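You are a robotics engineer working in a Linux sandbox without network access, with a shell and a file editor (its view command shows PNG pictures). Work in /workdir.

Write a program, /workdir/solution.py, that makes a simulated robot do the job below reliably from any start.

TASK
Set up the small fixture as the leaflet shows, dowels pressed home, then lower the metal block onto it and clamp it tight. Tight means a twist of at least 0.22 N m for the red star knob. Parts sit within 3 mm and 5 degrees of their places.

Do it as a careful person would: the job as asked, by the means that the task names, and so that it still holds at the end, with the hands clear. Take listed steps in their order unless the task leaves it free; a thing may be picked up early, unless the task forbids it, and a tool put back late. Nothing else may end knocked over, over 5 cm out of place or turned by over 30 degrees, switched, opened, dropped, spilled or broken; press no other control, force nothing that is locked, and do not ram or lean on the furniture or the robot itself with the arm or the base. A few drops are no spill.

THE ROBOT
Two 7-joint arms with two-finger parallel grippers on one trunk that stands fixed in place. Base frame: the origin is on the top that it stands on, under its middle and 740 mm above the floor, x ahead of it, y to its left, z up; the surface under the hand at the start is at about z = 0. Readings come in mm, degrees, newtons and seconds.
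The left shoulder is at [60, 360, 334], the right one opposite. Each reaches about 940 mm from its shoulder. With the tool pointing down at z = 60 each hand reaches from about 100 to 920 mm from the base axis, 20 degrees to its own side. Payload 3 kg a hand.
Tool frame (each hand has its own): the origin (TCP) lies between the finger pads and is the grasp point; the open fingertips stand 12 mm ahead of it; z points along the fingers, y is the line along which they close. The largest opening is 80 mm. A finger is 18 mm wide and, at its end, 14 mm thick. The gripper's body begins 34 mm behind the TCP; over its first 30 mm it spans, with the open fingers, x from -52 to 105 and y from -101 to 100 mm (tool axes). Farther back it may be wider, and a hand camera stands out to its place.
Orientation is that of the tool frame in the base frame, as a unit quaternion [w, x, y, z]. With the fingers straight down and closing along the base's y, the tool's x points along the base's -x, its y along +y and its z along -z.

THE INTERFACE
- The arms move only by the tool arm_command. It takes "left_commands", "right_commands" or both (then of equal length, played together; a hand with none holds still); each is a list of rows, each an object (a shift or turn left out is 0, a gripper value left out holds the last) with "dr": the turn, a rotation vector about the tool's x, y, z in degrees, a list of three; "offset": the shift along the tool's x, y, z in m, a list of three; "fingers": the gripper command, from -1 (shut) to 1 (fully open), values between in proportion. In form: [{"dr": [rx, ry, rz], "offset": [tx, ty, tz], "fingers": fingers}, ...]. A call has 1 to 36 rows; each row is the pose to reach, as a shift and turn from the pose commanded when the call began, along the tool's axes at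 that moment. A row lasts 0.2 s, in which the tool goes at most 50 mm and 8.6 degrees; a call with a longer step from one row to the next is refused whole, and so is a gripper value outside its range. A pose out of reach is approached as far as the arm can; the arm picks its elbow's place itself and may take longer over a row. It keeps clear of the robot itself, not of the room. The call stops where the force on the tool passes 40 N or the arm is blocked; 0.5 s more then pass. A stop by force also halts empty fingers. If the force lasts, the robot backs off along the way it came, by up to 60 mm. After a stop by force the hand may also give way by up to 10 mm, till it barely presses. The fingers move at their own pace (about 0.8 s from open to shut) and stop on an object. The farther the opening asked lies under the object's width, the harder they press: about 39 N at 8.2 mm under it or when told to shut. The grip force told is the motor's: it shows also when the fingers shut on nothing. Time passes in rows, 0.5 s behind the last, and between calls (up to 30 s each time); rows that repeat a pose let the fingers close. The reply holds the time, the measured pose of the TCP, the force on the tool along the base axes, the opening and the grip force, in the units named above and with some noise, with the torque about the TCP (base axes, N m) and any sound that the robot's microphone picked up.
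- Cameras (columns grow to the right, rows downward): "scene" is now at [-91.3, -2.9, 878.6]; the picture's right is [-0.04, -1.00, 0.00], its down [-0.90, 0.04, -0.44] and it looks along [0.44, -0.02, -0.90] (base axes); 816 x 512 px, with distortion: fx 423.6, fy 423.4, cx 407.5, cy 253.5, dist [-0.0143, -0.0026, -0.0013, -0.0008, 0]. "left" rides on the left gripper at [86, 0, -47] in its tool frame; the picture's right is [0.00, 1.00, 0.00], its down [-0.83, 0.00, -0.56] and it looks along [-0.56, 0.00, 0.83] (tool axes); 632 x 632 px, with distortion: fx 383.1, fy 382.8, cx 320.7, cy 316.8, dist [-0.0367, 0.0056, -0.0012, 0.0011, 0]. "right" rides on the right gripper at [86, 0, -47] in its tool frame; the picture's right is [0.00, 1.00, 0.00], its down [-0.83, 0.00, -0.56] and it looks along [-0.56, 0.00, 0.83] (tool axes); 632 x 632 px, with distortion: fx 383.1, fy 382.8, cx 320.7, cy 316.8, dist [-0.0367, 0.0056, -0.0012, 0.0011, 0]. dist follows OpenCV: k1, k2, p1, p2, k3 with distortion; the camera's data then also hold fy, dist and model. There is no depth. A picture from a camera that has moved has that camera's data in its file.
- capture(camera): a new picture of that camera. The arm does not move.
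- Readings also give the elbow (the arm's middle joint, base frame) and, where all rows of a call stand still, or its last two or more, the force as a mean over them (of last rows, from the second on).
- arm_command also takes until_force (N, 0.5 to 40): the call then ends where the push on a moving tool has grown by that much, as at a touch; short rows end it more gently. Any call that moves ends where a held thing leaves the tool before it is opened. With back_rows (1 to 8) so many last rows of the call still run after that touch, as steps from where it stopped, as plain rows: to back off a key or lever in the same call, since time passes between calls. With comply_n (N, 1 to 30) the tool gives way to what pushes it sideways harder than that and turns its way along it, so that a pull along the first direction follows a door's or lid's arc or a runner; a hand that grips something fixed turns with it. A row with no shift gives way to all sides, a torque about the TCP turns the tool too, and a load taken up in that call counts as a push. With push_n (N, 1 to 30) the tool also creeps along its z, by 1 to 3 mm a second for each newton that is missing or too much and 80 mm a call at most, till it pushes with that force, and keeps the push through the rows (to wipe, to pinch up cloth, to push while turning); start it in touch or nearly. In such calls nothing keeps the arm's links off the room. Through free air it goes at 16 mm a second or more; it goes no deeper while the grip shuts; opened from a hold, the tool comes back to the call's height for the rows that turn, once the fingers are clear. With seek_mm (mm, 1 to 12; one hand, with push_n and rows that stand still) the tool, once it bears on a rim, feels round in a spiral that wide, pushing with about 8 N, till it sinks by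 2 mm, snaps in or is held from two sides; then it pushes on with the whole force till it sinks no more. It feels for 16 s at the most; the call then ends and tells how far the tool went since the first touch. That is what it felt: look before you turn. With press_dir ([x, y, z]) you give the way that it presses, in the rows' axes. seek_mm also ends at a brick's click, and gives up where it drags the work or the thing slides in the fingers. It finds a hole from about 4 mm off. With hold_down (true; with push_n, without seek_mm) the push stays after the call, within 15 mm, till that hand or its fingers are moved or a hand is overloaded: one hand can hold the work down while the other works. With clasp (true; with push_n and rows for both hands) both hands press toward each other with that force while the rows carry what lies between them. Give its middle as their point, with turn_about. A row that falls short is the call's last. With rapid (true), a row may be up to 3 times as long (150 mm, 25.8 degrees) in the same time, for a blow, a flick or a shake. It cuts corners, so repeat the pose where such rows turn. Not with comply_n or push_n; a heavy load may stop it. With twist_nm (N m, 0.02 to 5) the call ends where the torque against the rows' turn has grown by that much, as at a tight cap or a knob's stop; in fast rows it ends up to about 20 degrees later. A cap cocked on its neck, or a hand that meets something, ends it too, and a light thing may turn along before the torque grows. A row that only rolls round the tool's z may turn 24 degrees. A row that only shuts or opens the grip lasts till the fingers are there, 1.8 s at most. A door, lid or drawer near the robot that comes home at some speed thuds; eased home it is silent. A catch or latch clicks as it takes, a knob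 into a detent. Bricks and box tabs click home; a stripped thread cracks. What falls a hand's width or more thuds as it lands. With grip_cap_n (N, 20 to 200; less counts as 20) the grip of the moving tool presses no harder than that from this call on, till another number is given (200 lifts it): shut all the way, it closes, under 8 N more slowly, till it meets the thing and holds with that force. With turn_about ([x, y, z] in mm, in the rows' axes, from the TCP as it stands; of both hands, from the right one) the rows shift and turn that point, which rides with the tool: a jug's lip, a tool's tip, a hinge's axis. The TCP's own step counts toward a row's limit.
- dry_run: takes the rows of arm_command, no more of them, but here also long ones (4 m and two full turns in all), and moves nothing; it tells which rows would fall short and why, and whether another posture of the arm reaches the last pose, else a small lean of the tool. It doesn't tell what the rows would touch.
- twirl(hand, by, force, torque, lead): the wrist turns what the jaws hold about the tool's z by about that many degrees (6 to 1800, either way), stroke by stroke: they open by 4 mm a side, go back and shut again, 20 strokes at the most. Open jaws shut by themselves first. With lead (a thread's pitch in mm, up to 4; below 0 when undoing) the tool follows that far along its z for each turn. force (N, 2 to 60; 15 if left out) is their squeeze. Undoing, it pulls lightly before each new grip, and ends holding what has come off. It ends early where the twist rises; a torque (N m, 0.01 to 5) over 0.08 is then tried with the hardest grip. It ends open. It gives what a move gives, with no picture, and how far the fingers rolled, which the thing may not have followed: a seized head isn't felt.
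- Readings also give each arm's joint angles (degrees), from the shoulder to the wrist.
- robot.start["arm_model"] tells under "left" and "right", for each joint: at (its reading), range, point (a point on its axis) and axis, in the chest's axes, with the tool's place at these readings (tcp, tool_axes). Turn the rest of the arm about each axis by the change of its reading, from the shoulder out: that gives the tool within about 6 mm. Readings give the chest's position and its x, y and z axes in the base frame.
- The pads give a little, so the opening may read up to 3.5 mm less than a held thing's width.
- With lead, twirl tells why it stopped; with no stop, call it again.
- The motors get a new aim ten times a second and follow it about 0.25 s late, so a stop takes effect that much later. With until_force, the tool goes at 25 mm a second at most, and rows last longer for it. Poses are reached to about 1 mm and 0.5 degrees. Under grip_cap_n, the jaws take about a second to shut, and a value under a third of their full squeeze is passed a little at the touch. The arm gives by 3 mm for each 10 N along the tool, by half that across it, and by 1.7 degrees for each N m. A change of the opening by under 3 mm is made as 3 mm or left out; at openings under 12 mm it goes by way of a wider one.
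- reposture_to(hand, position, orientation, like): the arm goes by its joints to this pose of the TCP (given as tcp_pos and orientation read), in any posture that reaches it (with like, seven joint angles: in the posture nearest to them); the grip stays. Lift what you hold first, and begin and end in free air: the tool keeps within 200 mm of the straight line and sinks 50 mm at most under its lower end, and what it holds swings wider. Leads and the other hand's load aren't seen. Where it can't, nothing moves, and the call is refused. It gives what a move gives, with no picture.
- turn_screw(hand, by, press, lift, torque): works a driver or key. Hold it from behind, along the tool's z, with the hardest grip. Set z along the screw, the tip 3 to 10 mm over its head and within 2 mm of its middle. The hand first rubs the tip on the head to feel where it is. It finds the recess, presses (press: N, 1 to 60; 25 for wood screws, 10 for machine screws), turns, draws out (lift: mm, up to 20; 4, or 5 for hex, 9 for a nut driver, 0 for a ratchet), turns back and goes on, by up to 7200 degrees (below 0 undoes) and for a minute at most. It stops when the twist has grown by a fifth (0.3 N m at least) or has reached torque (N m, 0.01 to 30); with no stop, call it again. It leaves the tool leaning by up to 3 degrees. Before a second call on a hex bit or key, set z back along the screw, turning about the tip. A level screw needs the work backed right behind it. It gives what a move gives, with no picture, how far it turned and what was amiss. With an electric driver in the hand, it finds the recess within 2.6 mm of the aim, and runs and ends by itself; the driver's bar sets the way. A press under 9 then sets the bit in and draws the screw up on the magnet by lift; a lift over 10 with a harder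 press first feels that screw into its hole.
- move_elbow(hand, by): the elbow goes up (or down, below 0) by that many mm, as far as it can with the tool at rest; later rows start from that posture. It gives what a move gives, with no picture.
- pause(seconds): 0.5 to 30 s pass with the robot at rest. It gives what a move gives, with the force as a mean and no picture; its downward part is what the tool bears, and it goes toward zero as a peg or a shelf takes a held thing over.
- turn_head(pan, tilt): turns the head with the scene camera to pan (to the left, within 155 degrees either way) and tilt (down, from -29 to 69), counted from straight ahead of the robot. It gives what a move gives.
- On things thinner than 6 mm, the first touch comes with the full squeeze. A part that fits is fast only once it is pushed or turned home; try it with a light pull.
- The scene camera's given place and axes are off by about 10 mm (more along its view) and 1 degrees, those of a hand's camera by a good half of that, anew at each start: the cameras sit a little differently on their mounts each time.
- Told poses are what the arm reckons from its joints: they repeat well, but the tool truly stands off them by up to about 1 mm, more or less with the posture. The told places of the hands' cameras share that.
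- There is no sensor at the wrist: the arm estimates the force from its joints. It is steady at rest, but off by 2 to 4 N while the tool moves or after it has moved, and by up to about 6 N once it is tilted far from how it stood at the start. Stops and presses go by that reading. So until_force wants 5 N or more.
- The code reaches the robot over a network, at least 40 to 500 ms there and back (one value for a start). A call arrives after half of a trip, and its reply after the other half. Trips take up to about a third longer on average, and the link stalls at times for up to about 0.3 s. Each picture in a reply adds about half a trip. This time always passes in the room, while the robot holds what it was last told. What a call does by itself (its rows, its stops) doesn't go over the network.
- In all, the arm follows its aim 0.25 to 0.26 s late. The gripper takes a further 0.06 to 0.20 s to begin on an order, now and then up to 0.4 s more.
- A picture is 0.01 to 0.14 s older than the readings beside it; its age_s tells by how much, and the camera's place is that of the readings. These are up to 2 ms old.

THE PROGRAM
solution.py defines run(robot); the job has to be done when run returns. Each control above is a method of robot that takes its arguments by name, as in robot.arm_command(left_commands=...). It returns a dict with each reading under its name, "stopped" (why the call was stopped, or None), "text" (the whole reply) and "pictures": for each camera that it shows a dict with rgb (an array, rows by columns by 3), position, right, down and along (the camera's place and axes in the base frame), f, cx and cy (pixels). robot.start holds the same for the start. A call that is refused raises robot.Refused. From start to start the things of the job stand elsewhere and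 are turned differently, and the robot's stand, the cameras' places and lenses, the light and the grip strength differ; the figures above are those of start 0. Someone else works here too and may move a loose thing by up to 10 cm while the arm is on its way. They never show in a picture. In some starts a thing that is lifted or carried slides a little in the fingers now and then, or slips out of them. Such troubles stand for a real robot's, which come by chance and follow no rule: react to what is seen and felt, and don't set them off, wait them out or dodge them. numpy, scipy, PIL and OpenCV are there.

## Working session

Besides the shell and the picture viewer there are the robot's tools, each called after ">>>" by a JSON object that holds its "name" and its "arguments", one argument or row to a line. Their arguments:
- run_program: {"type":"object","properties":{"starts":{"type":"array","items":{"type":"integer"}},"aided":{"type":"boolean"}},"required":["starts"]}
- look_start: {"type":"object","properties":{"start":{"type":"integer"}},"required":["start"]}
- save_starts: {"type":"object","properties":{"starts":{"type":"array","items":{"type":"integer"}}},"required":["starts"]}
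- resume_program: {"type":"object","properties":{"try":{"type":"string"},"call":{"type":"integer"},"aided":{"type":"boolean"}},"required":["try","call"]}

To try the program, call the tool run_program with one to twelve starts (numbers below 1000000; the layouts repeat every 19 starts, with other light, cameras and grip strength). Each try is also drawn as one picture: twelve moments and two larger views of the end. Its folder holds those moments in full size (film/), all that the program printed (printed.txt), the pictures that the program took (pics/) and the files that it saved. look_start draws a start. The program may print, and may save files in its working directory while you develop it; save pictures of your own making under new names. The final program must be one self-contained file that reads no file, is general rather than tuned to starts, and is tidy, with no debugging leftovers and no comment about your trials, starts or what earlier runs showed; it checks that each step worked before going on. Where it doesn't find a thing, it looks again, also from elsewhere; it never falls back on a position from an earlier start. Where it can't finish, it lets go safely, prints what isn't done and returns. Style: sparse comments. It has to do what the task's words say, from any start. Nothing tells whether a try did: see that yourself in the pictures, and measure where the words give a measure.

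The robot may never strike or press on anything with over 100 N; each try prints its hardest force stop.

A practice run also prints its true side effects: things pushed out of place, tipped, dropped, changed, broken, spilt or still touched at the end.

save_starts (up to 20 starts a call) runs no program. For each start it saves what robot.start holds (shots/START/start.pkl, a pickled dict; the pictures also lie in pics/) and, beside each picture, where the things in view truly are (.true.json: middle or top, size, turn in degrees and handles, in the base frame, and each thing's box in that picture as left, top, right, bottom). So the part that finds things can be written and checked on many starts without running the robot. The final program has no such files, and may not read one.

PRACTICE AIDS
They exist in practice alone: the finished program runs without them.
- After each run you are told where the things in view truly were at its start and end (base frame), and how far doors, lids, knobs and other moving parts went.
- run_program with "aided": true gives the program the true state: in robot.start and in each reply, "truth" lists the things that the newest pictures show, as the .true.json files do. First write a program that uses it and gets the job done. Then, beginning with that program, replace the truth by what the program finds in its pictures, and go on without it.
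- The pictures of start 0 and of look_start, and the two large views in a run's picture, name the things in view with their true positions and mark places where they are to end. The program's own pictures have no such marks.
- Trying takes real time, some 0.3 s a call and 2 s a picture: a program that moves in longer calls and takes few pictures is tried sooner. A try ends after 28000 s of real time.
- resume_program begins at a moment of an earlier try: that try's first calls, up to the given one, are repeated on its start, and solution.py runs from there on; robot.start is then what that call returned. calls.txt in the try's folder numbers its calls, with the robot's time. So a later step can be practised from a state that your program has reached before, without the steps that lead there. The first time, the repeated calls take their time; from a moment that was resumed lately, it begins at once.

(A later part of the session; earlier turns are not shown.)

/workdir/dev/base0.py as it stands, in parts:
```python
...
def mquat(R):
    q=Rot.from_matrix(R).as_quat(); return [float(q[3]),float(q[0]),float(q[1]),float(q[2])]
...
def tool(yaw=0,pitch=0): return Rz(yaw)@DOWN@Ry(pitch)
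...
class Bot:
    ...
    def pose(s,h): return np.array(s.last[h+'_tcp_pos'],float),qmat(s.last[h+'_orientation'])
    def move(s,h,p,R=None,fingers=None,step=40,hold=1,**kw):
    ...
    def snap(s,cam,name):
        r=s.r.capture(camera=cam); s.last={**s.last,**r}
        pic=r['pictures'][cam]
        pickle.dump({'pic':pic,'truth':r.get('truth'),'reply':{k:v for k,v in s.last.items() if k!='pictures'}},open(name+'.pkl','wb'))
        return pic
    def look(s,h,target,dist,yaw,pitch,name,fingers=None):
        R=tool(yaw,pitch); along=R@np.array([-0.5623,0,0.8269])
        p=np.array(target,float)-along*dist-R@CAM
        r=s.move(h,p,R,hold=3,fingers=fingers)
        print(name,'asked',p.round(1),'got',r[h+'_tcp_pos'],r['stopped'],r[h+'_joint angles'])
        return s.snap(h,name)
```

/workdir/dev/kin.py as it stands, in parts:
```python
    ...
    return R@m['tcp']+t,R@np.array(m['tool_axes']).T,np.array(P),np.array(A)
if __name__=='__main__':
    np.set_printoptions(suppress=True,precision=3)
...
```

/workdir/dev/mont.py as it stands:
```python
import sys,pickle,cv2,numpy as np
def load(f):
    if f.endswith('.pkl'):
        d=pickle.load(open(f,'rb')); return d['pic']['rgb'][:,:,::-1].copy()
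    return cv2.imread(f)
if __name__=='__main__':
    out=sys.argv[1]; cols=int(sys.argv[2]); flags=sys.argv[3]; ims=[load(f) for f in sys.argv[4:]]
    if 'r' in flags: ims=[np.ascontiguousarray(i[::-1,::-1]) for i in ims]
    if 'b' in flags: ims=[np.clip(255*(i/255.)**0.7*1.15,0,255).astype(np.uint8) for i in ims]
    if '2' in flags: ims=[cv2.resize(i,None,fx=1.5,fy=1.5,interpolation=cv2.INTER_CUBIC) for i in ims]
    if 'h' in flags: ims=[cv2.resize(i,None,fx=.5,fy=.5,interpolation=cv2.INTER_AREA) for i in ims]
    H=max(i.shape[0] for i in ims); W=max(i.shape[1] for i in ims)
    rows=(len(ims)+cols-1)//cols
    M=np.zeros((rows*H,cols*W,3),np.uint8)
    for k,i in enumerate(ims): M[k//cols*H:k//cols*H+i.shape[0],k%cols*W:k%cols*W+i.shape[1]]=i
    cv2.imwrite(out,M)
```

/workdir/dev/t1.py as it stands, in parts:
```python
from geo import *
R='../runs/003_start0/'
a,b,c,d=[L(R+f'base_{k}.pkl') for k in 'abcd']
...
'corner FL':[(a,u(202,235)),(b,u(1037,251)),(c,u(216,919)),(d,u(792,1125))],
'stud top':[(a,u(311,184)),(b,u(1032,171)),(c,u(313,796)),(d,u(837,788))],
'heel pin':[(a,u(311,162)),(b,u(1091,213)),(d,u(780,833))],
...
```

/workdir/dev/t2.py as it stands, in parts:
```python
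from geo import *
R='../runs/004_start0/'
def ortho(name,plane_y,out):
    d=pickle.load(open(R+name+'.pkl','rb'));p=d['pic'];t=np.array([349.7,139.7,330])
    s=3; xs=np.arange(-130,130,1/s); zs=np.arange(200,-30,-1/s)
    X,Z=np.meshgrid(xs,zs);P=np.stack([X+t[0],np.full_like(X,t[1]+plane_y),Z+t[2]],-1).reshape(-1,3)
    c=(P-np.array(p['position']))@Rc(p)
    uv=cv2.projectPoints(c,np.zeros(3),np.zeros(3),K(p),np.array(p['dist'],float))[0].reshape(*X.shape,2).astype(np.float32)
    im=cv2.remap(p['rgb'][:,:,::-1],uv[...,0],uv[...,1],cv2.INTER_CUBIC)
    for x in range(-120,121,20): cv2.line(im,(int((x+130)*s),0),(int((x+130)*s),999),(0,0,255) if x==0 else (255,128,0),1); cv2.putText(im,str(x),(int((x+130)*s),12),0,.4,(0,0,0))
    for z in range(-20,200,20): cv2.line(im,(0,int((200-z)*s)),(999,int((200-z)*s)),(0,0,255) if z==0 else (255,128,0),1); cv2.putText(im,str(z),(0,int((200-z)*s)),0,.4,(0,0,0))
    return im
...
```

View /workdir/dev/a.png

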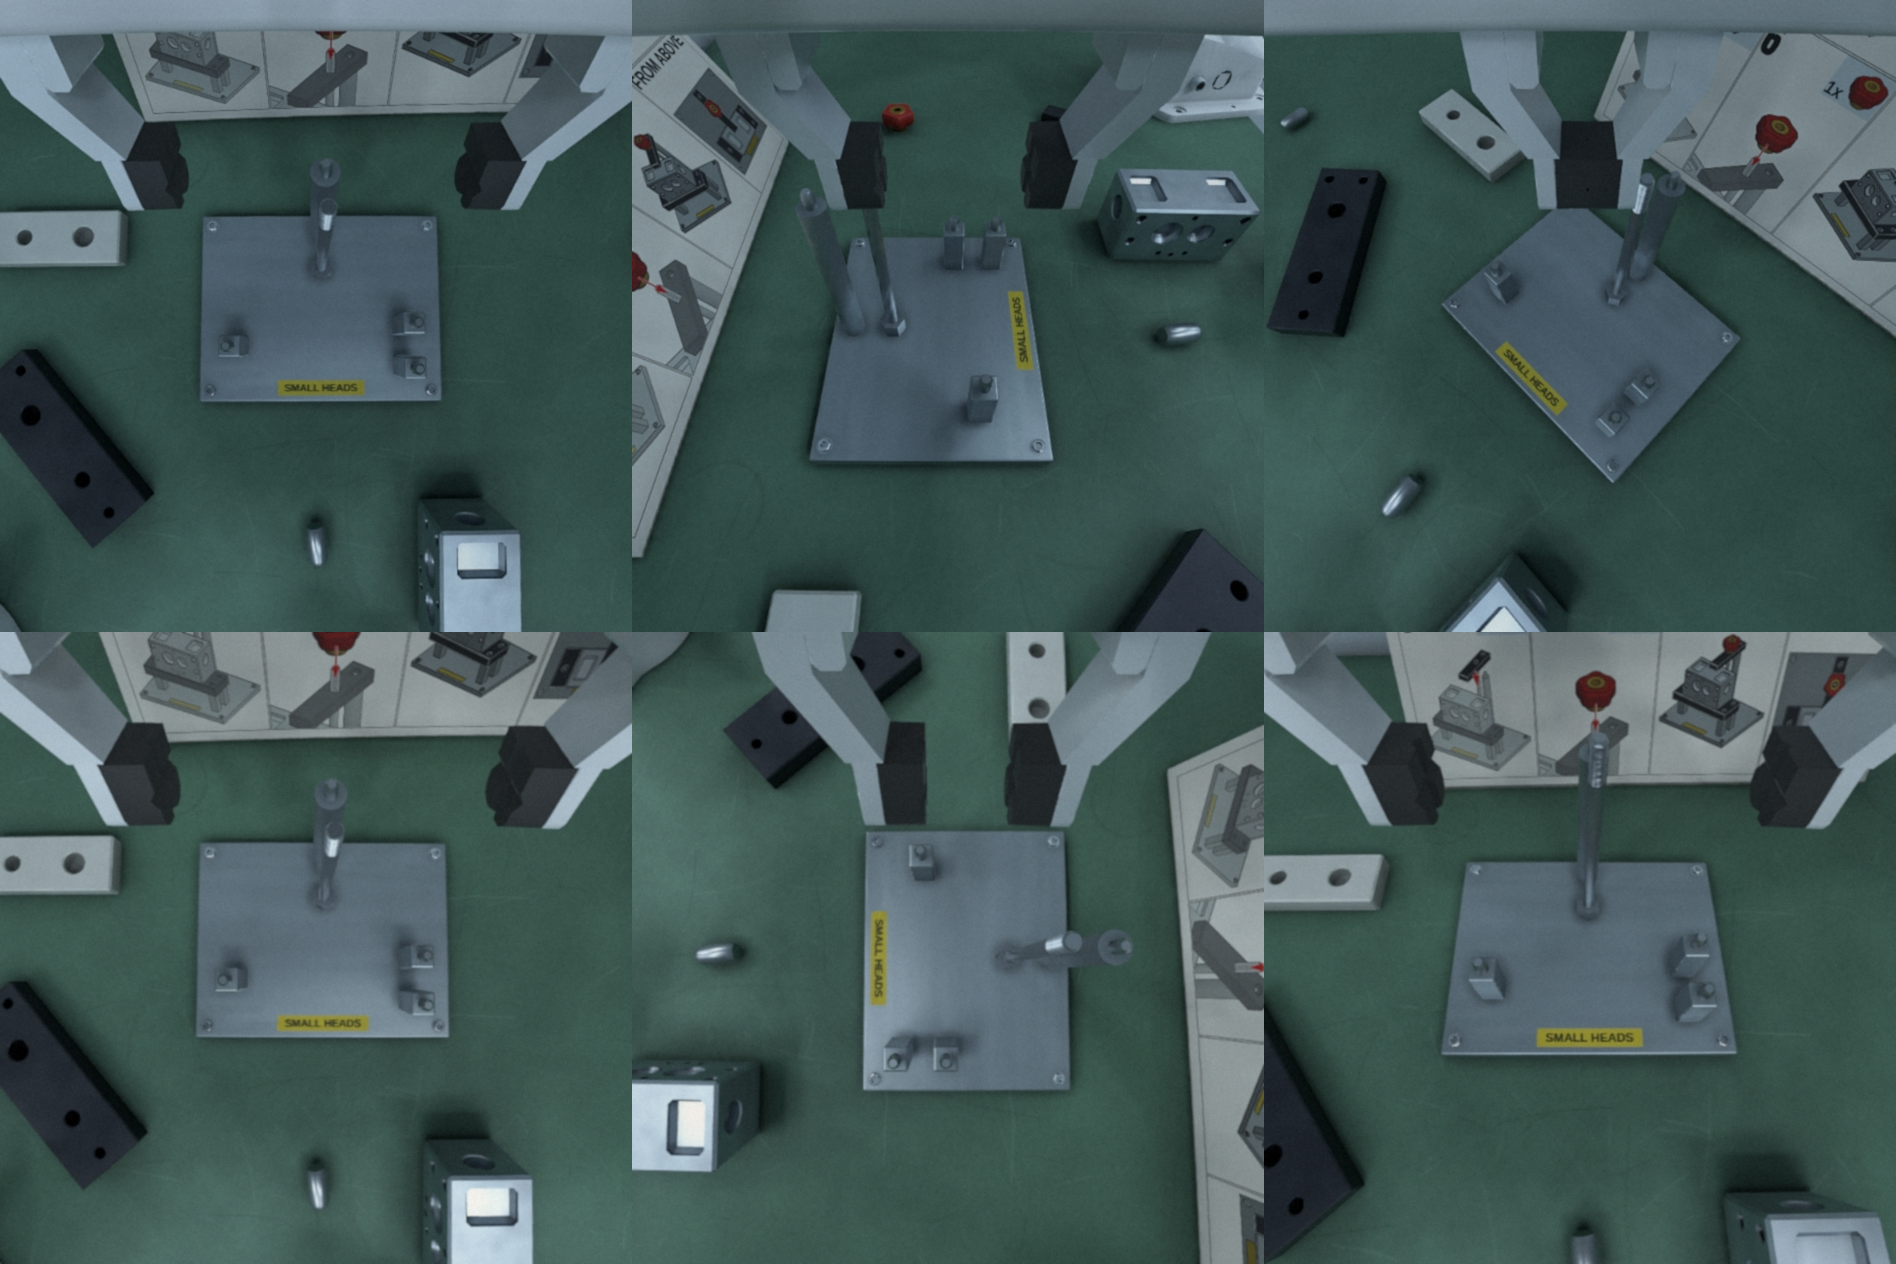

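```bash
cd /workdir/dev; cat > vis.py <<'E'
import numpy as np, cv2, pickle
from scipy.spatial.transform import Rotation as Rot
from scipy.optimize import least_squares
np.set_printoptions(suppress=True,precision=2,linewidth=170)
def frame(p=(0,0,0),R=None):
    T=np.eye(4);T[:3,3]=p
    if R is not None:T[:3,:3]=R
    return T
def twist(v): return frame(v[:3],Rot.from_rotvec(np.radians(v[3:6])).as_matrix())
def apply(T,P): return np.asarray(P,float)@T[:3,:3].T+T[:3,3]
inv=np.linalg.inv
class View:
    def __init__(s,pic,fix=np.eye(4)):
        u,_,vt=np.linalg.svd(np.array([pic['right'],pic['down'],pic['along']]).T)
        s.told=frame(pic['position'],u@vt); s.T=s.told@fix
        s.f=np.array([pic['f'],pic.get('fy',pic['f'])]);s.c=np.array([pic['cx'],pic['cy']]);s.k=np.array(pic.get('dist',[0]*5),float)
        s.rgb=pic['rgb'];s.img=cv2.GaussianBlur(s.rgb.astype(np.float32),(0,0),0.7)
    def project(s,P,T=None):
        T=s.T if T is None else T
        c=(np.asarray(P,float)-T[:3,3])@T[:3,:3];x=c[...,0]/c[...,2];y=c[...,1]/c[...,2]
        k1,k2,p1,p2,k3=s.k;r=x*x+y*y;g=1+r*(k1+r*(k2+r*k3))
        return np.stack([x*g+2*p1*x*y+p2*(r+2*x*x),y*g+p1*(r+2*y*y)+2*p2*x*y],-1)*s.f+s.c
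    def rays(s,uv):
        K=np.array([[s.f[0],0,s.c[0]],[0,s.f[1],s.c[1]],[0,0,1]])
        n=cv2.undistortPoints(np.array(uv,float).reshape(-1,1,2),K,s.k).reshape(-1,2)
        return np.c_[n,np.ones(len(n))]@s.T[:3,:3].T
    def onz(s,uv,z):
        d=s.rays(uv);o=s.T[:3,3];return o+d*((z-o[2])/d[:,2])[:,None]
    def edges(s,P,D,reach,chan=None):
        uv=s.project(P);t=s.project(P+D*0.1)-uv;t/=np.linalg.norm(t,axis=1)[:,None]+1e-12
        n=np.c_[-t[:,1],t[:,0]]
        a=np.arange(-reach-1.5,reach+1.6,.5);b=np.arange(-2,2.1,1.)
        g=(uv[:,None,None]+n[:,None,None]*a[None,:,None,None]+t[:,None,None]*b[None,None,:,None]).astype(np.float32).reshape(len(P),-1,2)
        v=cv2.remap(s.img,g[...,0],g[...,1],cv2.INTER_CUBIC,borderMode=cv2.BORDER_REPLICATE).reshape(len(P),len(a),len(b),3).mean(2)
        d=v[:,2:]-v[:,:-2];a=a[1:-1]
        m=np.linalg.norm(d,axis=2) if chan is None else np.abs(d@chan)
        pk=(m[:,1:-1]>=m[:,:-2])&(m[:,1:-1]>m[:,2:])
        sc=m[:,1:-1]*pk*np.exp(-.5*(a[1:-1]/reach)**2)
        i=sc.argmax(1)+1;j=np.arange(len(P))
        l,c,r=m[j,i-1],m[j,i],m[j,i+1]
        off=a[i]+.25*(l-r)/np.minimum(l-2*c+r,-1e-6)
        H,W=s.rgb.shape[:2]
        ok=(sc.max(1)>0)&(uv[:,0]>4)&(uv[:,0]<W-5)&(uv[:,1]>4)&(uv[:,1]<H-5)
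        return uv+n*np.clip(off,-reach-1,reach+1)[:,None],n,c*ok
def seg(a,b,n,trim=.06):
    a=np.array(a,float);b=np.array(b,float);t=np.linspace(trim,1-trim,n)[:,None]
    return np.c_[a+(b-a)*t,np.tile((b-a)/np.linalg.norm(b-a),(n,1))]
def rect(x0,x1,y0,y1,z,nx,ny,trim=.06):
    return np.vstack([seg((x0,y0,z),(x1,y0,z),nx,trim),seg((x1,y0,z),(x1,y1,z),ny,trim),seg((x1,y1,z),(x0,y1,z),nx,trim),seg((x0,y1,z),(x0,y0,z),ny,trim)])
def circle(x,y,z,r,n):
    a=np.arange(n)*2*np.pi/n
    return np.c_[x+r*np.cos(a),y+r*np.sin(a),np.full(n,z),-np.sin(a),np.cos(a),np.zeros(n)]
def cyl(x,y,z0,z1,r,eye,n):
    d=np.array([eye[0]-x,eye[1]-y]);L=np.linalg.norm(d);d/=L;q=np.array([-d[1],d[0]]);s=min(r/L,.99);c=np.sqrt(1-s*s)
    return np.vstack([seg((*(np.array([x,y])+r*(s*d+sg*c*q)),z0),(*(np.array([x,y])+r*(s*d+sg*c*q)),z1),n) for sg in(1,-1)])
def load(f): return pickle.load(open(f,'rb'))
def draw(v,P,scale=2,crop=None,col=(0,0,255),gam=.7):
    im=np.clip(255*(v.rgb[:,:,::-1]/255.)**gam,0,255).astype(np.uint8);uv=v.project(P)
    if crop is None: crop=(0,0,im.shape[1],im.shape[0])
    x0,y0,x1,y1=[int(c) for c in crop];x0=max(x0,0);y0=max(y0,0)
    im=cv2.resize(im[y0:y1,x0:x1],None,fx=scale,fy=scale,interpolation=cv2.INTER_CUBIC)
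    for u in uv:
        if np.all(np.abs(u)<5000): cv2.circle(im,(int(((u[0]-x0+.5)*scale-.5)*16),int(((u[1]-y0+.5)*scale-.5)*16)),16,col,-1,cv2.LINE_AA,4)
    return im
def tile(ims,cols):
    H=max(i.shape[0] for i in ims); W=max(i.shape[1] for i in ims);rows=(len(ims)+cols-1)//cols
    M=np.zeros((rows*H,cols*W,3),np.uint8)
    for k,i in enumerate(ims): M[k//cols*H:k//cols*H+i.shape[0],k%cols*W:k%cols*W+i.shape[1]]=i
    return M
E
cat > ba.py <<'E'
from vis import *
import sys
run=sys.argv[1]; c0=[float(a) for a in sys.argv[2:4]]
V={h:[View(load(f'../runs/{run}/{h}_{k:02d}.pkl')['pic']) for k in range(11)] for h in('left','right')}
names=['hx','hy','lx0','lx1','ly0','ly1']
def model(d):
    hx,hy,a,b,c,e=d
    return np.vstack([rect(-hx,hx,-hy,hy,8,30,40),rect(a,b,c,e,8,4,20,.2)])
out={}
for h in V:
    x=np.r_[c0,0,0,0,0, np.zeros(6), 76,98,-72,-60,-35,35, 0]
    def res(x,obs):
        E=model(x[12:18]);P=apply(twist(x[:6]),E[:,:3]);r=[]
        for v,(m,n,w) in zip(V[h],obs):
            uv=v.project(P,v.told@twist(x[6:12]));uv=(uv-v.c)*(1+x[18]*FOC/100)+v.c
            r.append(((uv-m)*n).sum(1)*w)
        return np.r_[np.concatenate(r),x[6:9]/20,x[9:12]/3,x[18]*.01]
    FOC=float(sys.argv[4]) if len(sys.argv)>4 else 0
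    for reach in(14,10,6,3,2,2):
        E=model(x[12:18]);T=twist(x[:6]);P=apply(T,E[:,:3]);D=E[:,3:]@T[:3,:3].T;obs=[]
        for v in V[h]:
            v.T=v.told@twist(x[6:12]);m,n,s=v.edges(P,D,reach);obs.append((m,n,(s>3)*1.))
        if reach>5:
            fr=least_squares(lambda y:np.r_[res(np.r_[y,x[12:]],obs),y[2:5]*5],x[:12],loss='cauchy',f_scale=reach/4);x[:12]=fr.x
        else:
            fr=least_squares(res,x,args=(obs,),loss='cauchy',f_scale=.5);x=fr.x
    r=res(x,obs)[:-7].reshape(11,-1)
    print(h,'base',x[:6],'cam',x[6:12],'dims',x[12:]);print('  mad per view',np.median(np.abs(r),axis=1))
    out[h]=x
pickle.dump(out,open(f'ba_{run}.pkl','wb'))
E
python3 ba.py 005_start0 357.5 -1.5; grep 'base about' ../runs/005_start2/printed.txt;  python3 ba.py 005_start2 348 48;  python3 ba.py 005_start0 357.5 -1.5 1;  python3 ba.py 005_start2 348 48 1
```

```text
left base [355.69  -1.05   1.55  -0.21   0.28  -0.33] cam [-4.37 -3.54  1.52 -0.52  0.08  0.34] dims [ 76.22  97.49 -71.61 -59.72 -35.22  34.72   0.  ]
  mad per view [0.25 0.13 0.12 0.16 0.19 0.3  0.12 0.09 0.15 0.12 0.2 ]
right base [357.12   0.39   1.3   -0.13   0.04  -0.13] cam [-0.24  1.63 -1.79 -0.23  0.39  0.48] dims [ 76.53  97.87 -71.9  -59.92 -35.25  35.14   0.  ]
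  mad per view [0.21 0.1  0.15 0.14 0.17 0.25 0.09 0.14 0.22 0.15 0.24]
base about [345.66533026  54.19901245  28.        ]
left base [356.34  50.63   1.5   -0.17   0.15   0.63] cam [  2.31   1.51 -17.28  -0.22   0.27  -0.4 ] dims [ 76.46  97.66 -71.59 -59.64 -35.23  34.85   0.  ]
  mad per view [0.2  0.11 0.09 0.14 0.13 0.32 0.19 0.1  0.15 0.21 0.22]
right base [355.07  48.86   1.41  -0.07   0.2    0.25] cam [ 6.59  3.84  0.44  0.52 -0.2  -0.23] dims [ 76.47  97.68 -71.51 -59.62 -35.    35.03   0.  ]
  mad per view [0.13 0.12 0.21 0.17 0.22 0.22 0.15 0.09 0.17 0.14 0.13]
left base [355.76  -0.98   1.5   -0.19   0.27  -0.33] cam [-4.36 -3.59  1.64 -0.53  0.08  0.34] dims [ 75.82  96.99 -71.24 -59.41 -35.04  34.53   0.5 ]
  mad per view [0.26 0.13 0.12 0.16 0.18 0.3  0.13 0.1  0.15 0.12 0.21]
right base [357.11   0.39   1.3   -0.13   0.05  -0.14] cam [-0.24  1.63 -1.81 -0.23  0.39  0.48] dims [ 76.56  97.9  -71.93 -59.94 -35.27  35.15  -0.03]
  mad per view [0.21 0.1  0.16 0.14 0.17 0.25 0.09 0.14 0.23 0.15 0.24]
left base [356.39  50.6    1.51  -0.16   0.14   0.63] cam [  2.34   1.59 -17.44  -0.21   0.27  -0.39] dims [ 76.89  98.21 -71.99 -59.97 -35.41  35.06  -0.51]
  mad per view [0.21 0.11 0.1  0.14 0.14 0.3  0.19 0.09 0.16 0.21 0.22]
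right base [355.09  48.86   1.41  -0.07   0.19   0.26] cam [ 6.62  3.82  0.35  0.51 -0.2  -0.24] dims [ 76.66  97.92 -71.69 -59.77 -35.11  35.13  -0.22]
  mad per view [0.14 0.12 0.22 0.17 0.23 0.21 0.14 0.09 0.16 0.15 0.13]
```

```bash
cd /workdir/dev; cat > ba2.py <<'E'
from vis import *
views=[]
E0=np.vstack([rect(-76.5,76.5,-97.7,97.7,8,30,40),rect(-71.7,-59.7,-35,35,8,4,20,.2)])
for run in('005_start0','005_start2'):
    X=load(f'ba_{run}.pkl') 
    for h in X:
        x=X[h]
        for k in range(11):
            v=View(load(f'../runs/{run}/{h}_{k:02d}.pkl')['pic'],twist(x[6:12]))
            v.T=frame((0,0,1.4))@inv(twist(x[:6]))@v.T
            E=E0+[0,0,1.4,0,0,0]
            for it in range(2):
                m,n,s=v.edges(E[:,:3],E[:,3:],2)
                y=least_squares(lambda y:np.r_[((v.project(E[:,:3],v.T@twist(y))-m)*n).sum(1)*(s>3),y[:3]/1.,y[3:]/.1],np.zeros(6),loss='cauchy',f_scale=.5).x
                v.T=v.T@twist(y)
            views.append(v)
def fit(name,model,x0,reaches=(4,3,2,1.5,1.5),smin=3):
    x=np.array(x0,float)
    for reach in reaches:
        obs=[]
        for v in views:
            E=model(x,v.T[:3,3]);obs.append(v.edges(E[:,:3],E[:,3:],reach))
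        f=lambda x:np.concatenate([((v.project(model(x,v.T[:3,3])[:,:3])-m)*n).sum(1)*(s>smin) for v,(m,n,s) in zip(views,obs)])
        x=least_squares(f,x,loss='cauchy',f_scale=.4).x
    print(name,x,np.median(np.abs(f(x))).round(2));return x
def farhalf(C,eye,c):
    d=np.array(c)-eye[:2];a0=np.arctan2(d[1],d[0]);a=a0+np.linspace(-1.2,1.2,9)
    return np.c_[c[0]+C[1]*np.cos(a),c[1]+C[1]*np.sin(a),np.full(9,C[0]),-np.sin(a),np.cos(a),np.zeros(9)]
if __name__=='__main__':
    fit('stud lo',lambda x,e:cyl(x[0],x[1],40,115,x[2],e,10),[30,0,4])
    fit('stud hi',lambda x,e:cyl(x[0],x[1],135,153,x[2],e,6),[30,0,4])
    fit('heel',lambda x,e:cyl(x[0],x[1],50,120,x[2],e,10),[60,0,9])
    fit('heel top',lambda x,e:circle(x[0],x[1],x[2],x[3],20),[60,0,126,9])
    fit('heel pin top',lambda x,e:farhalf(x[2:],e,x[:2]),[60,0,137,2.5],(2,1.5,1.5))
    fit('stud top',lambda x,e:farhalf(x[2:],e,x[:2]),[30,0,159,3.5],(2,1.5,1.5))
    for c in((-32,66),(-48,-66),(-16,-66)):
        fit('post',lambda x,e:rect(x[0]-x[3],x[0]+x[3],x[1]-x[3],x[1]+x[3],x[2],5,5,.2),[*c,50,8],(3,2,1.5,1.5))
        fit('pin top',lambda x,e:circle(x[0],x[1],x[2],x[3],12),[*c,59,2.5],(2,1.5,1.5))
E
python3 ba2.py
```

```text
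stud lo [30.4  -0.16  3.94] 0.38
stud hi [30.51 -0.26  3.94] 0.53
heel [60.41 -0.17  7.99] 0.3
heel top [ 60.45  -0.2  126.43   8.01] 0.32
heel pin top [ 60.63  -0.16 136.27   2.03] 0.5
stud top [ 30.19  -0.23 157.87   3.46] 0.47
post [-31.65  65.84  50.49   7.66] 0.49
pin top [-31.7   66.    60.62   2.19] 0.2
post [-47.67 -66.69  48.71   7.79] 0.41
pin top [-47.74 -66.28  60.47   2.25] 0.27
post [-15.58 -66.71  48.63   7.86] 0.28
pin top [-15.73 -66.3   60.65   2.24] 0.29
```

```bash
cd /workdir/dev; cat > ba3.py <<'E'
from vis import *
X=load('ba_005_start0.pkl')
def V(run,n,h): return View(load(f'../runs/{run}/{n}.pkl')['pic'],twist(X[h][6:12]))
def fit(name,views,model,x0,pose,reaches=(6,4,2,1.5,1.5)):
    x=np.r_[np.array(pose*len(views),float),x0];k=3*len(views)
    def W(x,i):
        E=model(x[k:]);T=twist([x[3*i],x[3*i+1],0,0,0,x[3*i+2]]);return apply(T,E[:,:3]),E[:,3:]@T[:3,:3].T
    for reach in reaches:
        obs=[v.edges(*W(x,i),reach) for i,v in enumerate(views)]
        f=lambda y:np.r_[np.concatenate([((v.project(W(y,i)[0])-m)*n).sum(1)*(s>2) for i,(v,(m,n,s)) in enumerate(zip(views,obs))]),(y[k:]-x0)*(10 if reach>3 else .05)]
        x=least_squares(f,x,loss='cauchy',f_scale=max(.4,reach/4)).x
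    print(name,x[:k],x[k:],np.median(np.abs(f(x))).round(2))
    ims=[]
    for i,v in enumerate(views):
        P=W(x,i)[0];uv=v.project(P);lo=uv.min(0)-15;hi=uv.max(0)+15
        ims.append(draw(v,P,470/max(hi-lo),(*lo,*hi),gam=.5))
    return ims
ims=[]
ims+=fit('plate',[V('003_start0','plate_a','left')],lambda d:np.vstack([rect(-d[0],d[0],-d[1],d[1],18,10,30),circle(0,d[2]+66,18,d[3],12),circle(16,d[2]-66,18,d[3],12),circle(-16,d[2]-66,18,d[3],12),circle(0,d[4],18,d[5],14),circle(0,d[6],18,d[7],16)]),np.array([28,79,0,4.2,33,6,-33,8.]),[294,360,144+90])
ims+=fit('strap',[V('003_start0','leaf_bl','right')],lambda d:np.vstack([rect(-d[0],d[0],-d[1],d[1],12,25,6),circle(d[2],0,12,d[3],14),circle(d[4],0,12,d[5],14)]),np.array([49,12,6,4.5,36,4.]),[477,22,-81])
def pockets(d): return np.vstack([rect(-d[0],d[0],-d[1],d[1],58,10,20),rect(-d[2],d[2],d[3],d[4],58,7,5,.25),rect(-d[2],d[2],-d[4],-d[3],58,7,5,.25)])
ims+=fit('block',[V('003_start0','block_b','right'),V('003_start0','block_c','right'),V('004_start0','block_-146','left')],pockets,np.array([26.5,50.5,18,21,45.]),[273,-206,-56+90])
ims+=fit('knob',[V('004_start0','knob_a','right')],lambda d:np.vstack([circle(0,0,23,d[0],20),circle(0,0,23,d[1],14)]),np.array([9,4.]),[366,-382,0],(10,6,4,2,1.5))
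cv2.imwrite('a.png',tile(ims,3))
E
python3 ba3.py
```

```text
plate [293.12 359.53 234.15] [ 27.91  78.53   0.1    4.35  32.61   6.05 -32.86   7.99] 0.09
strap [476.1   22.81 -81.33] [49.02 12.69  6.39  4.79 37.52  4.16] 0.1
block [ 273.41 -205.43   33.69  273.44 -205.44   33.66  271.06 -207.46   33.37] [26.25 50.42 17.12 21.14 45.31] 0.12
knob [ 366.32 -380.75   -0.31] [9.24 4.25] 0.06
```

View /workdir/dev/a.png

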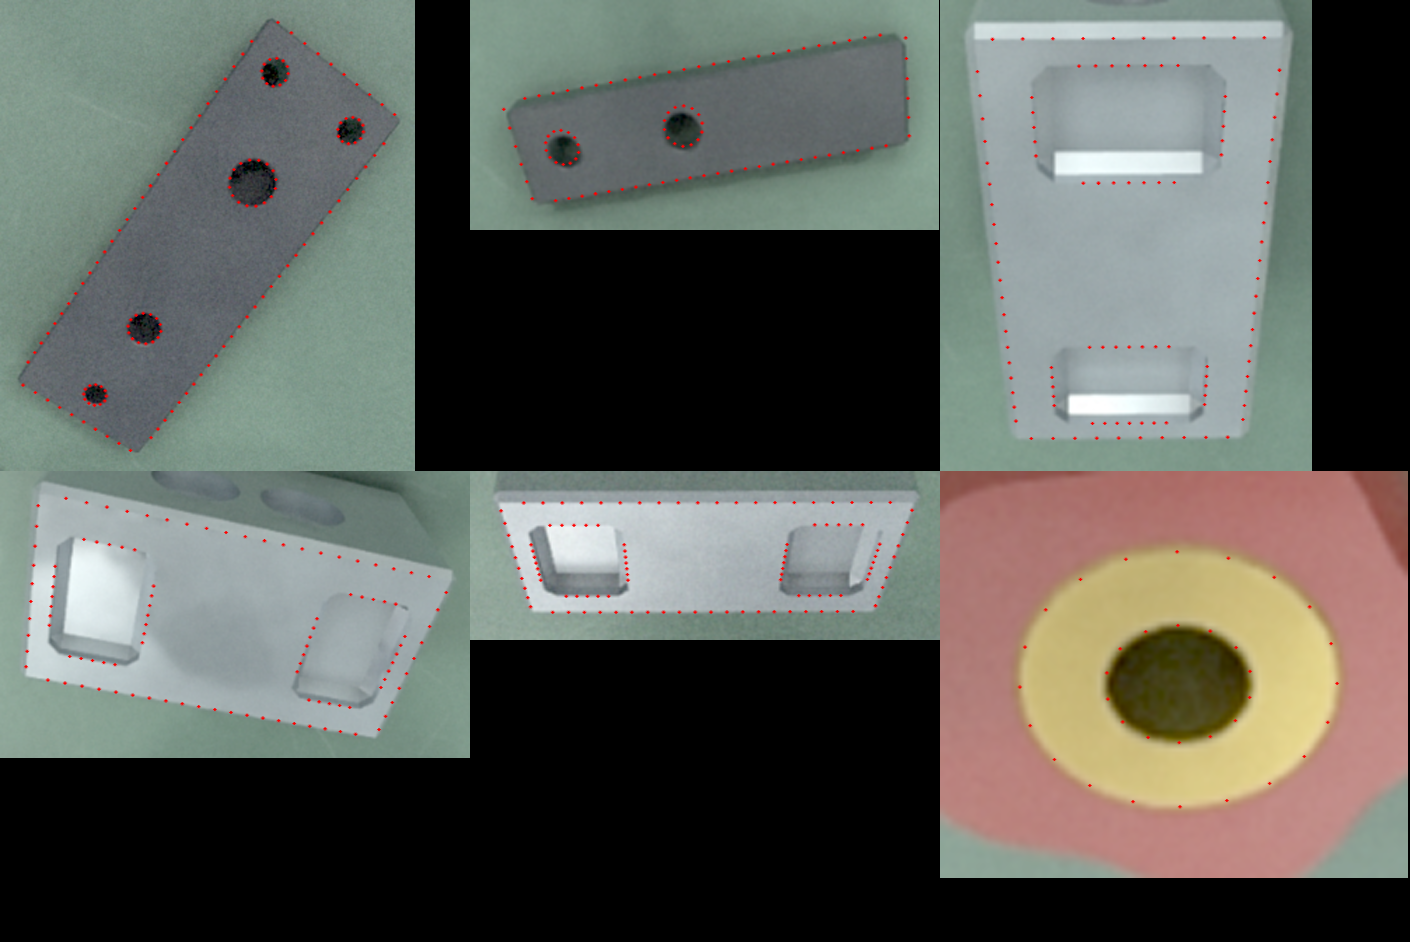

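```bash
cd /workdir; cat dev/base0.py > solution.py; cat >> solution.py <<'E'
def run(robot):
    b=Bot(robot)
    for h,sg in (('left',1),('right',-1)):
        p0,_=b.pose(h); b.move(h,[p0[0],p0[1],400],tool(0)); b.move(h,[400,sg*380,400],tool(0))
    def dry(h,pts):
        p0,R0=b.pose(h); rows=[]
        for p,R in pts:
            rows.append({'offset':list(map(float,R0.T@(np.array(p)-p0)/1000)),'dr':list(map(float,Rot.from_matrix(R0.T@R).as_rotvec(degrees=True)))})
        r=robot.dry_run(**{h+'_commands':rows}); print(h,[p for p,_ in pts],{k:v for k,v in r.items() if k not in('truth','pictures')})
    dry('left',[([300,0,250],tool(-90)),([83,-196,200],tool(-130)),([83,-196,50],tool(-130))])
    dry('left',[([300,0,250],tool(-90)),([124,-136,200],tool(-170)),([124,-136,50],tool(-170))])
    dry('right',[([300,-100,250],tool(0)),([83,-196,200],tool(50)),([83,-196,50],tool(50))])
    dry('right',[([300,0,250],tool(0)),([76,140,200],tool(134)),([76,140,15],tool(134))])
    dry('left',[([300,100,250],tool(0)),([76,140,200],tool(-46)),([76,140,15],tool(-46))])
    dry('left',[([300,0,250],tool(0)),([250,-482,200],tool(0)),([250,-482,15],tool(0))])
    dry('right',[([400,-400,250],tool(0)),([250,-482,200],tool(0)),([250,-482,15],tool(0))])
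    dry('right',[([400,-400,250],tool(0))])
    b.look('right',[0,0,200],480,150,-45,'column_a')
    b.move('right',[400,-380,400],tool(0))
    b.look('left',[0,0,200],420,-110,-45,'column_b')
    b.move('left',[400,380,400],tool(0))
    b.look('left',[560,100,130],380,-70,-30,'leaf_side')
    b.move('left',[400,380,400],tool(0))
    r=robot.reposture_to(hand='left',position=[300,620,350],orientation=mquat(tool(45)),like=[-45,-20,0,140,0,60,0]); print(r['text']); b.last={**b.last,**r}
    r=robot.reposture_to(hand='right',position=[300,-620,350],orientation=mquat(tool(-45)),like=[-45,-20,0,140,0,60,0]); print(r['text'][:12],r['right_joint angles']); b.last={**b.last,**r}
    r=robot.turn_head(pan=0,tilt=64); print(r.keys(), r['pictures'].keys())
    b.snap('scene','scene')
E
```

```text
(no output)
```

>>> {"name": "run_program", "arguments": {
  "starts": [0]
}}

```text
start 0: the program ran to its end; ended at 34 s after 25 calls; force stops 0; side effects: none; picture: runs/006_start0/film.png
truly, at the start (base frame, mm): pallet plate middle [294.0, 360.0, 9.0], turned 144.0 degrees; metal block middle [273.0, -206.0, 29.0], turned -56.0 degrees; clamp strap middle [477.0, 22.0, 6.0], turned -171.0 degrees; thin dowel middle [211.0, 139.0, 6.0], turned 12.0 degrees; thick dowel middle [354.0, 168.0, 8.0], turned -37.0 degrees; red star knob middle [366.0, -382.0, 12.0], turned 69.0 degrees; leaflet middle [621.0, -71.0, 133.0], turned -88.0 degrees; dowel holder middle [415.0, 220.0, 8.0], turned -90.0 degrees
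truly, at the end (base frame, mm): pallet plate middle [294.0, 360.0, 9.0], turned 144.0 degrees; metal block middle [273.0, -206.0, 29.0], turned -56.0 degrees; clamp strap middle [477.0, 22.0, 6.0], turned -171.0 degrees; thin dowel middle [211.0, 139.0, 6.0], turned 12.0 degrees; thick dowel middle [354.0, 168.0, 8.0], turned -37.0 degrees; red star knob middle [366.0, -382.0, 12.0], turned 69.0 degrees
 200], [250, -482, 15]] {'stopped': None, 'text': 'left hand would fall short: row 2, 3 (row 2: the arm would meet the other arm; short by 152.0 mm and 0.0 degrees; no clear posture reaches the last pose from here)', 'left hand would fall short': 'row 2, 3 (row 2: the arm would meet the other arm; short by 152.0 mm and 0.0 degrees; no clear posture reaches the last pose from here)'}
right [[400, -400, 250], [250, -482, 200], [250, -482, 15]] {'stopped': None, 'text': "right hand would fall short: row 2, 3 (row 2: the arm would meet the robot's body; short by 43.0 mm and 0.0 degrees; another posture of the arm reaches the last pose)", 'right hand would fall short': "row 2, 3 (row 2: the arm would meet the robot's body; short by 43.0 mm and 0.0 degrees; another posture of the arm reaches the last pose)"}
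right [[400, -400, 250]] {'stopped': None, 'text': 'every row is in reach', 'every row is in reach': ''}
column_a asked [ 326.9 -188.7  317.4] got [327.0, -189.4, 317.9] None [76.1, -39.7, -57.3, 145.9, 6.7, 81.8, -119.3]
column_b asked [108.9 299.3 306.2] got [213.4, 328.5, 340.1] None [-18.6, -82.8, -8.6, 173.8, 21.9, 98.9, -85.7]
leaf_side asked [476.5 329.5 297.6] got [476.4, 329.6, 297.1] None [-18.7, -23.5, 13.2, 150.7, 44.7, 53.7, -103.9]
clock: 30.8
left_tcp_pos: [299.5, 620.4, 349.7]
left_orientation: [0.002, -0.383, 0.924, -0.002]
left_contact_force: [1.3, -0.1, -1.4]
left_moment: [0.1, 0.07, 0.0]
left_gripper_width: 79.9
left_gripper_force: 0.1
left_joint angles: [-47.7, -35.9, 0.2, 150.1, 0.4, 65.8, -2.8]
left_elbow: [-20.1, 272.0, 638.0]
right_tcp_pos: [400.5, -378.9, 399.7]
right_orientation: [-0.002, -0.003, 1.0, 0.0]
right_contact_force: [0.6, 0.2, -0.4]
right_moment: [-0.09, 0.11, 0.0]
right_gripper_width: 79.9
right_gripper_force: 0.0
right_joint angles: [9.9, -40.5, -10.5, 145.1, -7.1, 75.2, 3.3]
right_elbow: [-79.2, -399.0, 627.0]
chest position: [0.1, 0.3, 334.1]
chest axes: [[1.0, 0.0001, 0.0], [-0.0001, 1.0, 0.0], [0.0, 0.0, 1.0]]
head pan, tilt: [-2.4, 63.9]
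clock: 33.2
 [-47.6, -35.8, 0.3, 150.0, 0.1, 65.8, -2.6]
dict_keys(['stopped', 'text', 'clock', 'left_tcp_pos', 'left_orientation', 'left_contact_force', 'left_moment', 'left_gripper_width', 'left_gripper_force', 'left_joint angles', 'left_elbow', 'right_tcp_pos', 'right_orientation', 'right_contact_force', 'right_moment', 'right_gripper_width', 'right_gripper_force', 'right_joint angles', 'right_elbow', 'chest position', 'chest axes', 'head pan, tilt', 'pictures']) dict_keys([])
```

```bash
cd /workdir; R=runs/006_start0; head -5 $R/printed.txt | sed "s/'stopped.*'text': //; s/, 'left hand would.*//; s/, 'right hand would.*//"; python3 dev/mont.py dev/a.png 3 r $R/column_a.pkl $R/leaf_side.pkl; python3 -c "
import cv2,numpy as np
a=cv2.imread('dev/a.png')[:,:1264]; import pickle
s=pickle.load(open('$R/scene.pkl','rb'))['pic']['rgb'][:,:,::-1]
M=np.zeros((632,1264+816,3),np.uint8);M[:,:1264]=a;M[:512,1264:]=s;cv2.imwrite('dev/a.png',M)"
```

```text
left [[300, 0, 250], [83, -196, 200], [83, -196, 50]] {'left hand would fall short: row 2, 3 (row 2: the arm would meet the other arm; short by 19.0 mm and 3.0 degrees; no clear posture reaches the last pose from here; it does with the tool turned by [-10.0, -11.0, 0.0] degrees about the base axes)'
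left [[300, 0, 250], [124, -136, 200], [124, -136, 50]] {'every row is in reach', 'every row is in reach': ''}
right [[300, -100, 250], [83, -196, 200], [83, -196, 50]] {'right hand would fall short: row 2, 3 (row 2: joint 2, 4 at its end (1 is at the shoulder); short by 102.0 mm and 21.0 degrees; no clear posture reaches the last pose from here; it does with the tool turned by [-15.0, -1.0, 0.0] degrees about the base axes)'
right [[300, 0, 250], [76, 140, 200], [76, 140, 15]] {'every row is in reach', 'every row is in reach': ''}
left [[300, 100, 250], [76, 140, 200], [76, 140, 15]] {'left hand would fall short: row 2, 3 (row 2: joint 2, 4 at its end (1 is at the shoulder); short by 50.0 mm and 10.0 degrees; another posture of the arm reaches the last pose)'
```

View /workdir/dev/a.png

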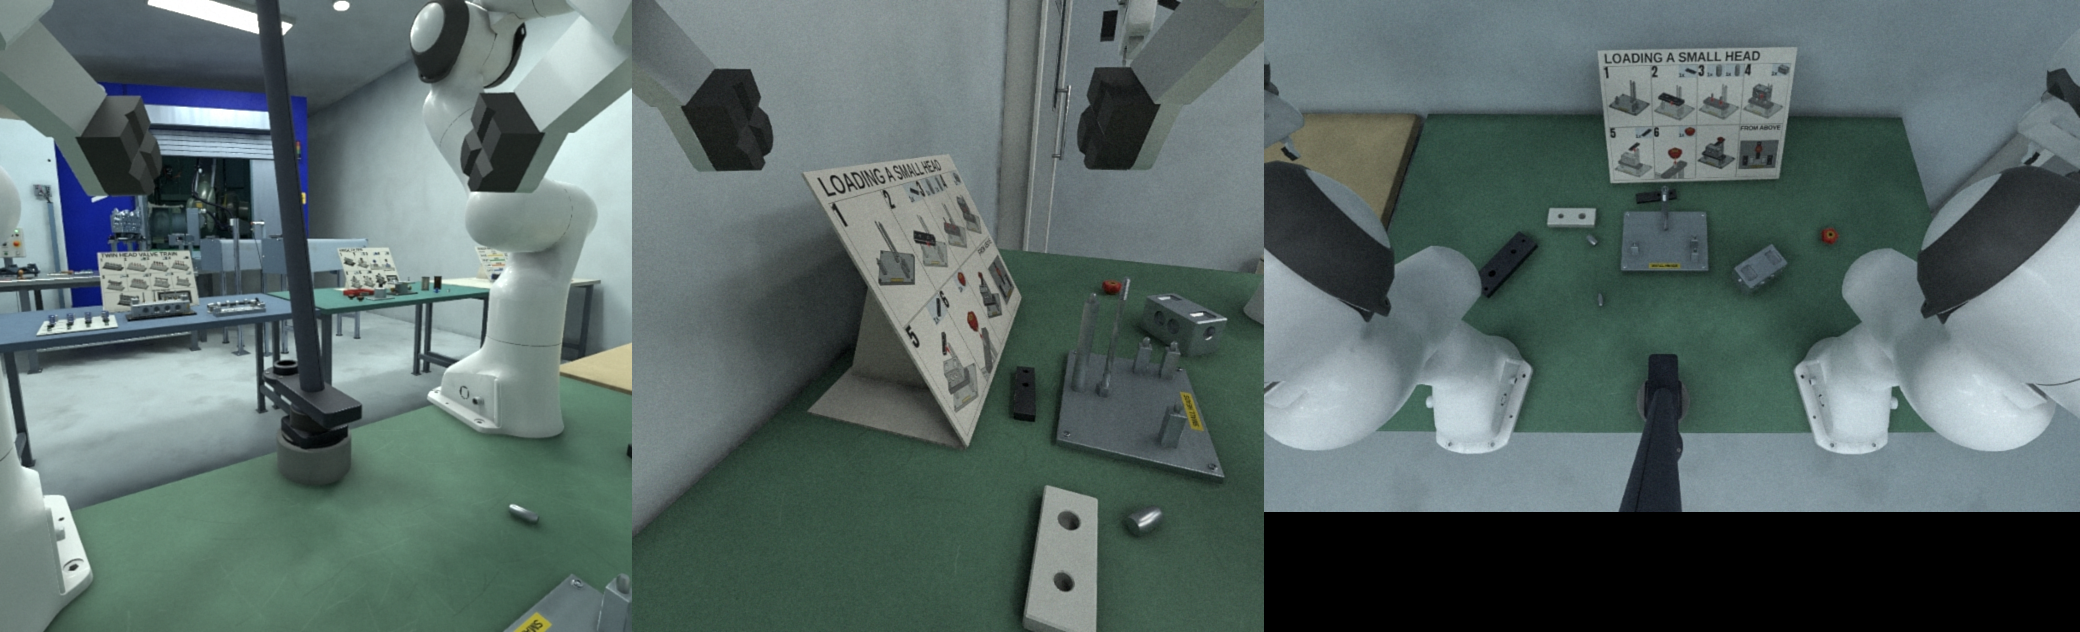

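```bash
cd /workdir/dev; cat > t3.py <<'E'
from vis import *
X=load('ba_005_start0.pkl')
def V(run,n,h): return View(load(f'../runs/{run}/{n}.pkl')['pic'],twist(X[h][6:12]) if h else np.eye(4))
def u(x,y): return (631-x%632,631-y%632)
def tri(obs):
    A=np.zeros((3,3));b=np.zeros(3)
    for v,uv in obs:
        d=v.rays(uv)[0];d/=np.linalg.norm(d);M=np.eye(3)-np.outer(d,d);A+=M;b+=M@v.T[:3,3]
    return np.linalg.solve(A,b)
s=V('006_start0','leaf_side','left');tl=V('003_start0','leaf_tl','right');bl=V('003_start0','leaf_bl','right');tr=V('003_start0','leaf_tr','right');br=V('003_start0','leaf_br','right')
print('TL',tri([(s,u(803,171)),(tl,u(142,159))]),'TR',tri([(s,u(948,155)),(tr,u(1088,155))]))
print('BL',tri([(s,u(967,445)),(bl,u(143,1055))]),'BR',tri([(br,u(1124,1029)),(tr,u(1122,601))]), 'foot',s.onz([u(808,411)],0))
c=V('006_start0','column_a','right')
def onplane(v,uv,n,p0):
    d=v.rays(uv);o=v.T[:3,3];return o+d*(((np.array(p0)-o)@n)/(d@n))[:,None]
n=c.T[:3,3]*[1,1,0]
print('pole',onplane(c,[u(298,385),u(324,385),u(261,10),u(285,10),u(278,450),u(350,450),u(272,370),u(299,370)],n,[0,0,0]))
print('bracket',onplane(c,[u(330,415),u(330,428),u(265,378)],np.array([0,1,0]),[0,-25,0]),onplane(c,[u(361,404)],np.array([0,1,0]),[0,25,0]))
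print('armbase',c.onz([u(428,400),u(490,432),u(563,428),u(530,437),u(80,595),u(92,575)],0))
print('arm',onplane(c,[u(503,370),u(562,370),u(503,310),u(565,310),u(463,220),u(597,215)],c.T[:3,3]*[1,1,0]-[60,360,0],[60,360,0]))
for k in range(19):
    v=View(load(f'../shots/{k}/start.pkl')['pictures']['scene']);im=v.rgb.astype(float)
    import json
    th={t['name']:t for t in json.load(open(f'../shots/{k}/pics/000_scene.true.json'))['things']}
    err=np.mean([np.array(t['centre'][:2])-v.onz([[(t['box'][0]+t['box'][2])/2,(t['box'][1]+t['box'][3])/2]],t['centre'][2])[0,:2] for n,t in th.items() if 'dowel' in n or 'strap' in n],0)
    g=np.mgrid[150:450:1.,-200:200:1.];P=np.stack([g[0],g[1],0*g[0]+10],-1);uv=v.project(P).astype(np.float32);r=cv2.remap(v.img,uv[...,0],uv[...,1],cv2.INTER_LINEAR)
    y=(np.minimum(r[...,0],r[...,1])-r[...,2])/(r.sum(2)+10);y=cv2.blur(y,(70,12));i,j=np.unravel_index(y.argmax(),y.shape)
    F=P[i,j,:2]+err+[34,0]
    print(k,F.round(0),'leaflet rel',(th['leaflet']['centre'][:2]-F).round(0),'err',err.round(0))
E
python3 t3.py
```

```text
TL [663.59 141.55 266.18] TR [ 678.15 -269.31  264.46]
BL [516.41 134.89   7.86] BR [ 527.67 -278.83   17.18] foot [[710.16 137.68   0.  ]]
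pole [[ -9.19 -15.97 111.24]
 [  7.7   13.38 110.84]
 [-26.01 -45.21 552.38]
 [-12.61 -21.92 551.97]
 [-23.46 -40.78  18.82]
 [ 25.04  43.52  17.62]
 [-25.77 -44.78 132.06]
 [ -8.37 -14.54 131.67]]
bracket [[ 81.79 -25.   108.16]
 [ 81.77 -25.    92.8 ]
 [-97.73 -25.    95.2 ]] [[ 71.57  25.   105.63]]
armbase [[ -68.07  291.05    0.  ]
 [  72.37  278.97    0.  ]
 [ 126.63  389.09    0.  ]
 [ 114.92  316.43    0.  ]
 [  75.78 -275.15    0.  ]
 [  57.48 -265.74    0.  ]]
arm [[ 40.7  348.66  79.92]
 [113.58 391.49  92.87]
 [ 34.23 344.85 182.16]
 [109.32 388.99 188.93]
 [-26.59 309.1  329.14]
 [133.23 403.04 330.95]]
0 [325.   1.] leaflet rel [296. -72.] err [-12. -15.]
1 [328. -46.] leaflet rel [259.  32.] err [ 6. 10.]
2 [326.  51.] leaflet rel [297. -57.] err [13. -3.]
3 [ 328. -149.] leaflet rel [259.  91.] err [-2. -0.]
4 [277.   1.] leaflet rel [276. -62.] err [  5. -14.]
5 [328. -98.] leaflet rel [298.  56.] err [14. -8.]
6 [276.   1.] leaflet rel [273. -35.] err [-18.   3.]
7 [328. -49.] leaflet rel [256. -67.] err [  4. -12.]
8 [323. -47.] leaflet rel [308.  12.] err [  9. -20.]
9 [325.  49.] leaflet rel [279.  42.] err [-18.  -2.]
10 [276.  -1.] leaflet rel [239.  90.] err [12.  3.]
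11 [ 328. -100.] leaflet rel [284.  18.] err [ 14. -20.]
12 [278. -98.] leaflet rel [289. -16.] err [10.  6.]
13 [ 222. -101.] leaflet rel [302.   1.] err [-19. -32.]
14 [325. -49.] leaflet rel [256.  -8.] err [-3.  8.]
15 [327.  53.] leaflet rel [270.   0.] err [12.  6.]
16 [326.  53.] leaflet rel [304.  -9.] err [-4. 19.]
17 [327. -48.] leaflet rel [296. -46.] err [-5. 13.]
18 [328.  52.] leaflet rel [252. 138.] err [23.  5.]
```

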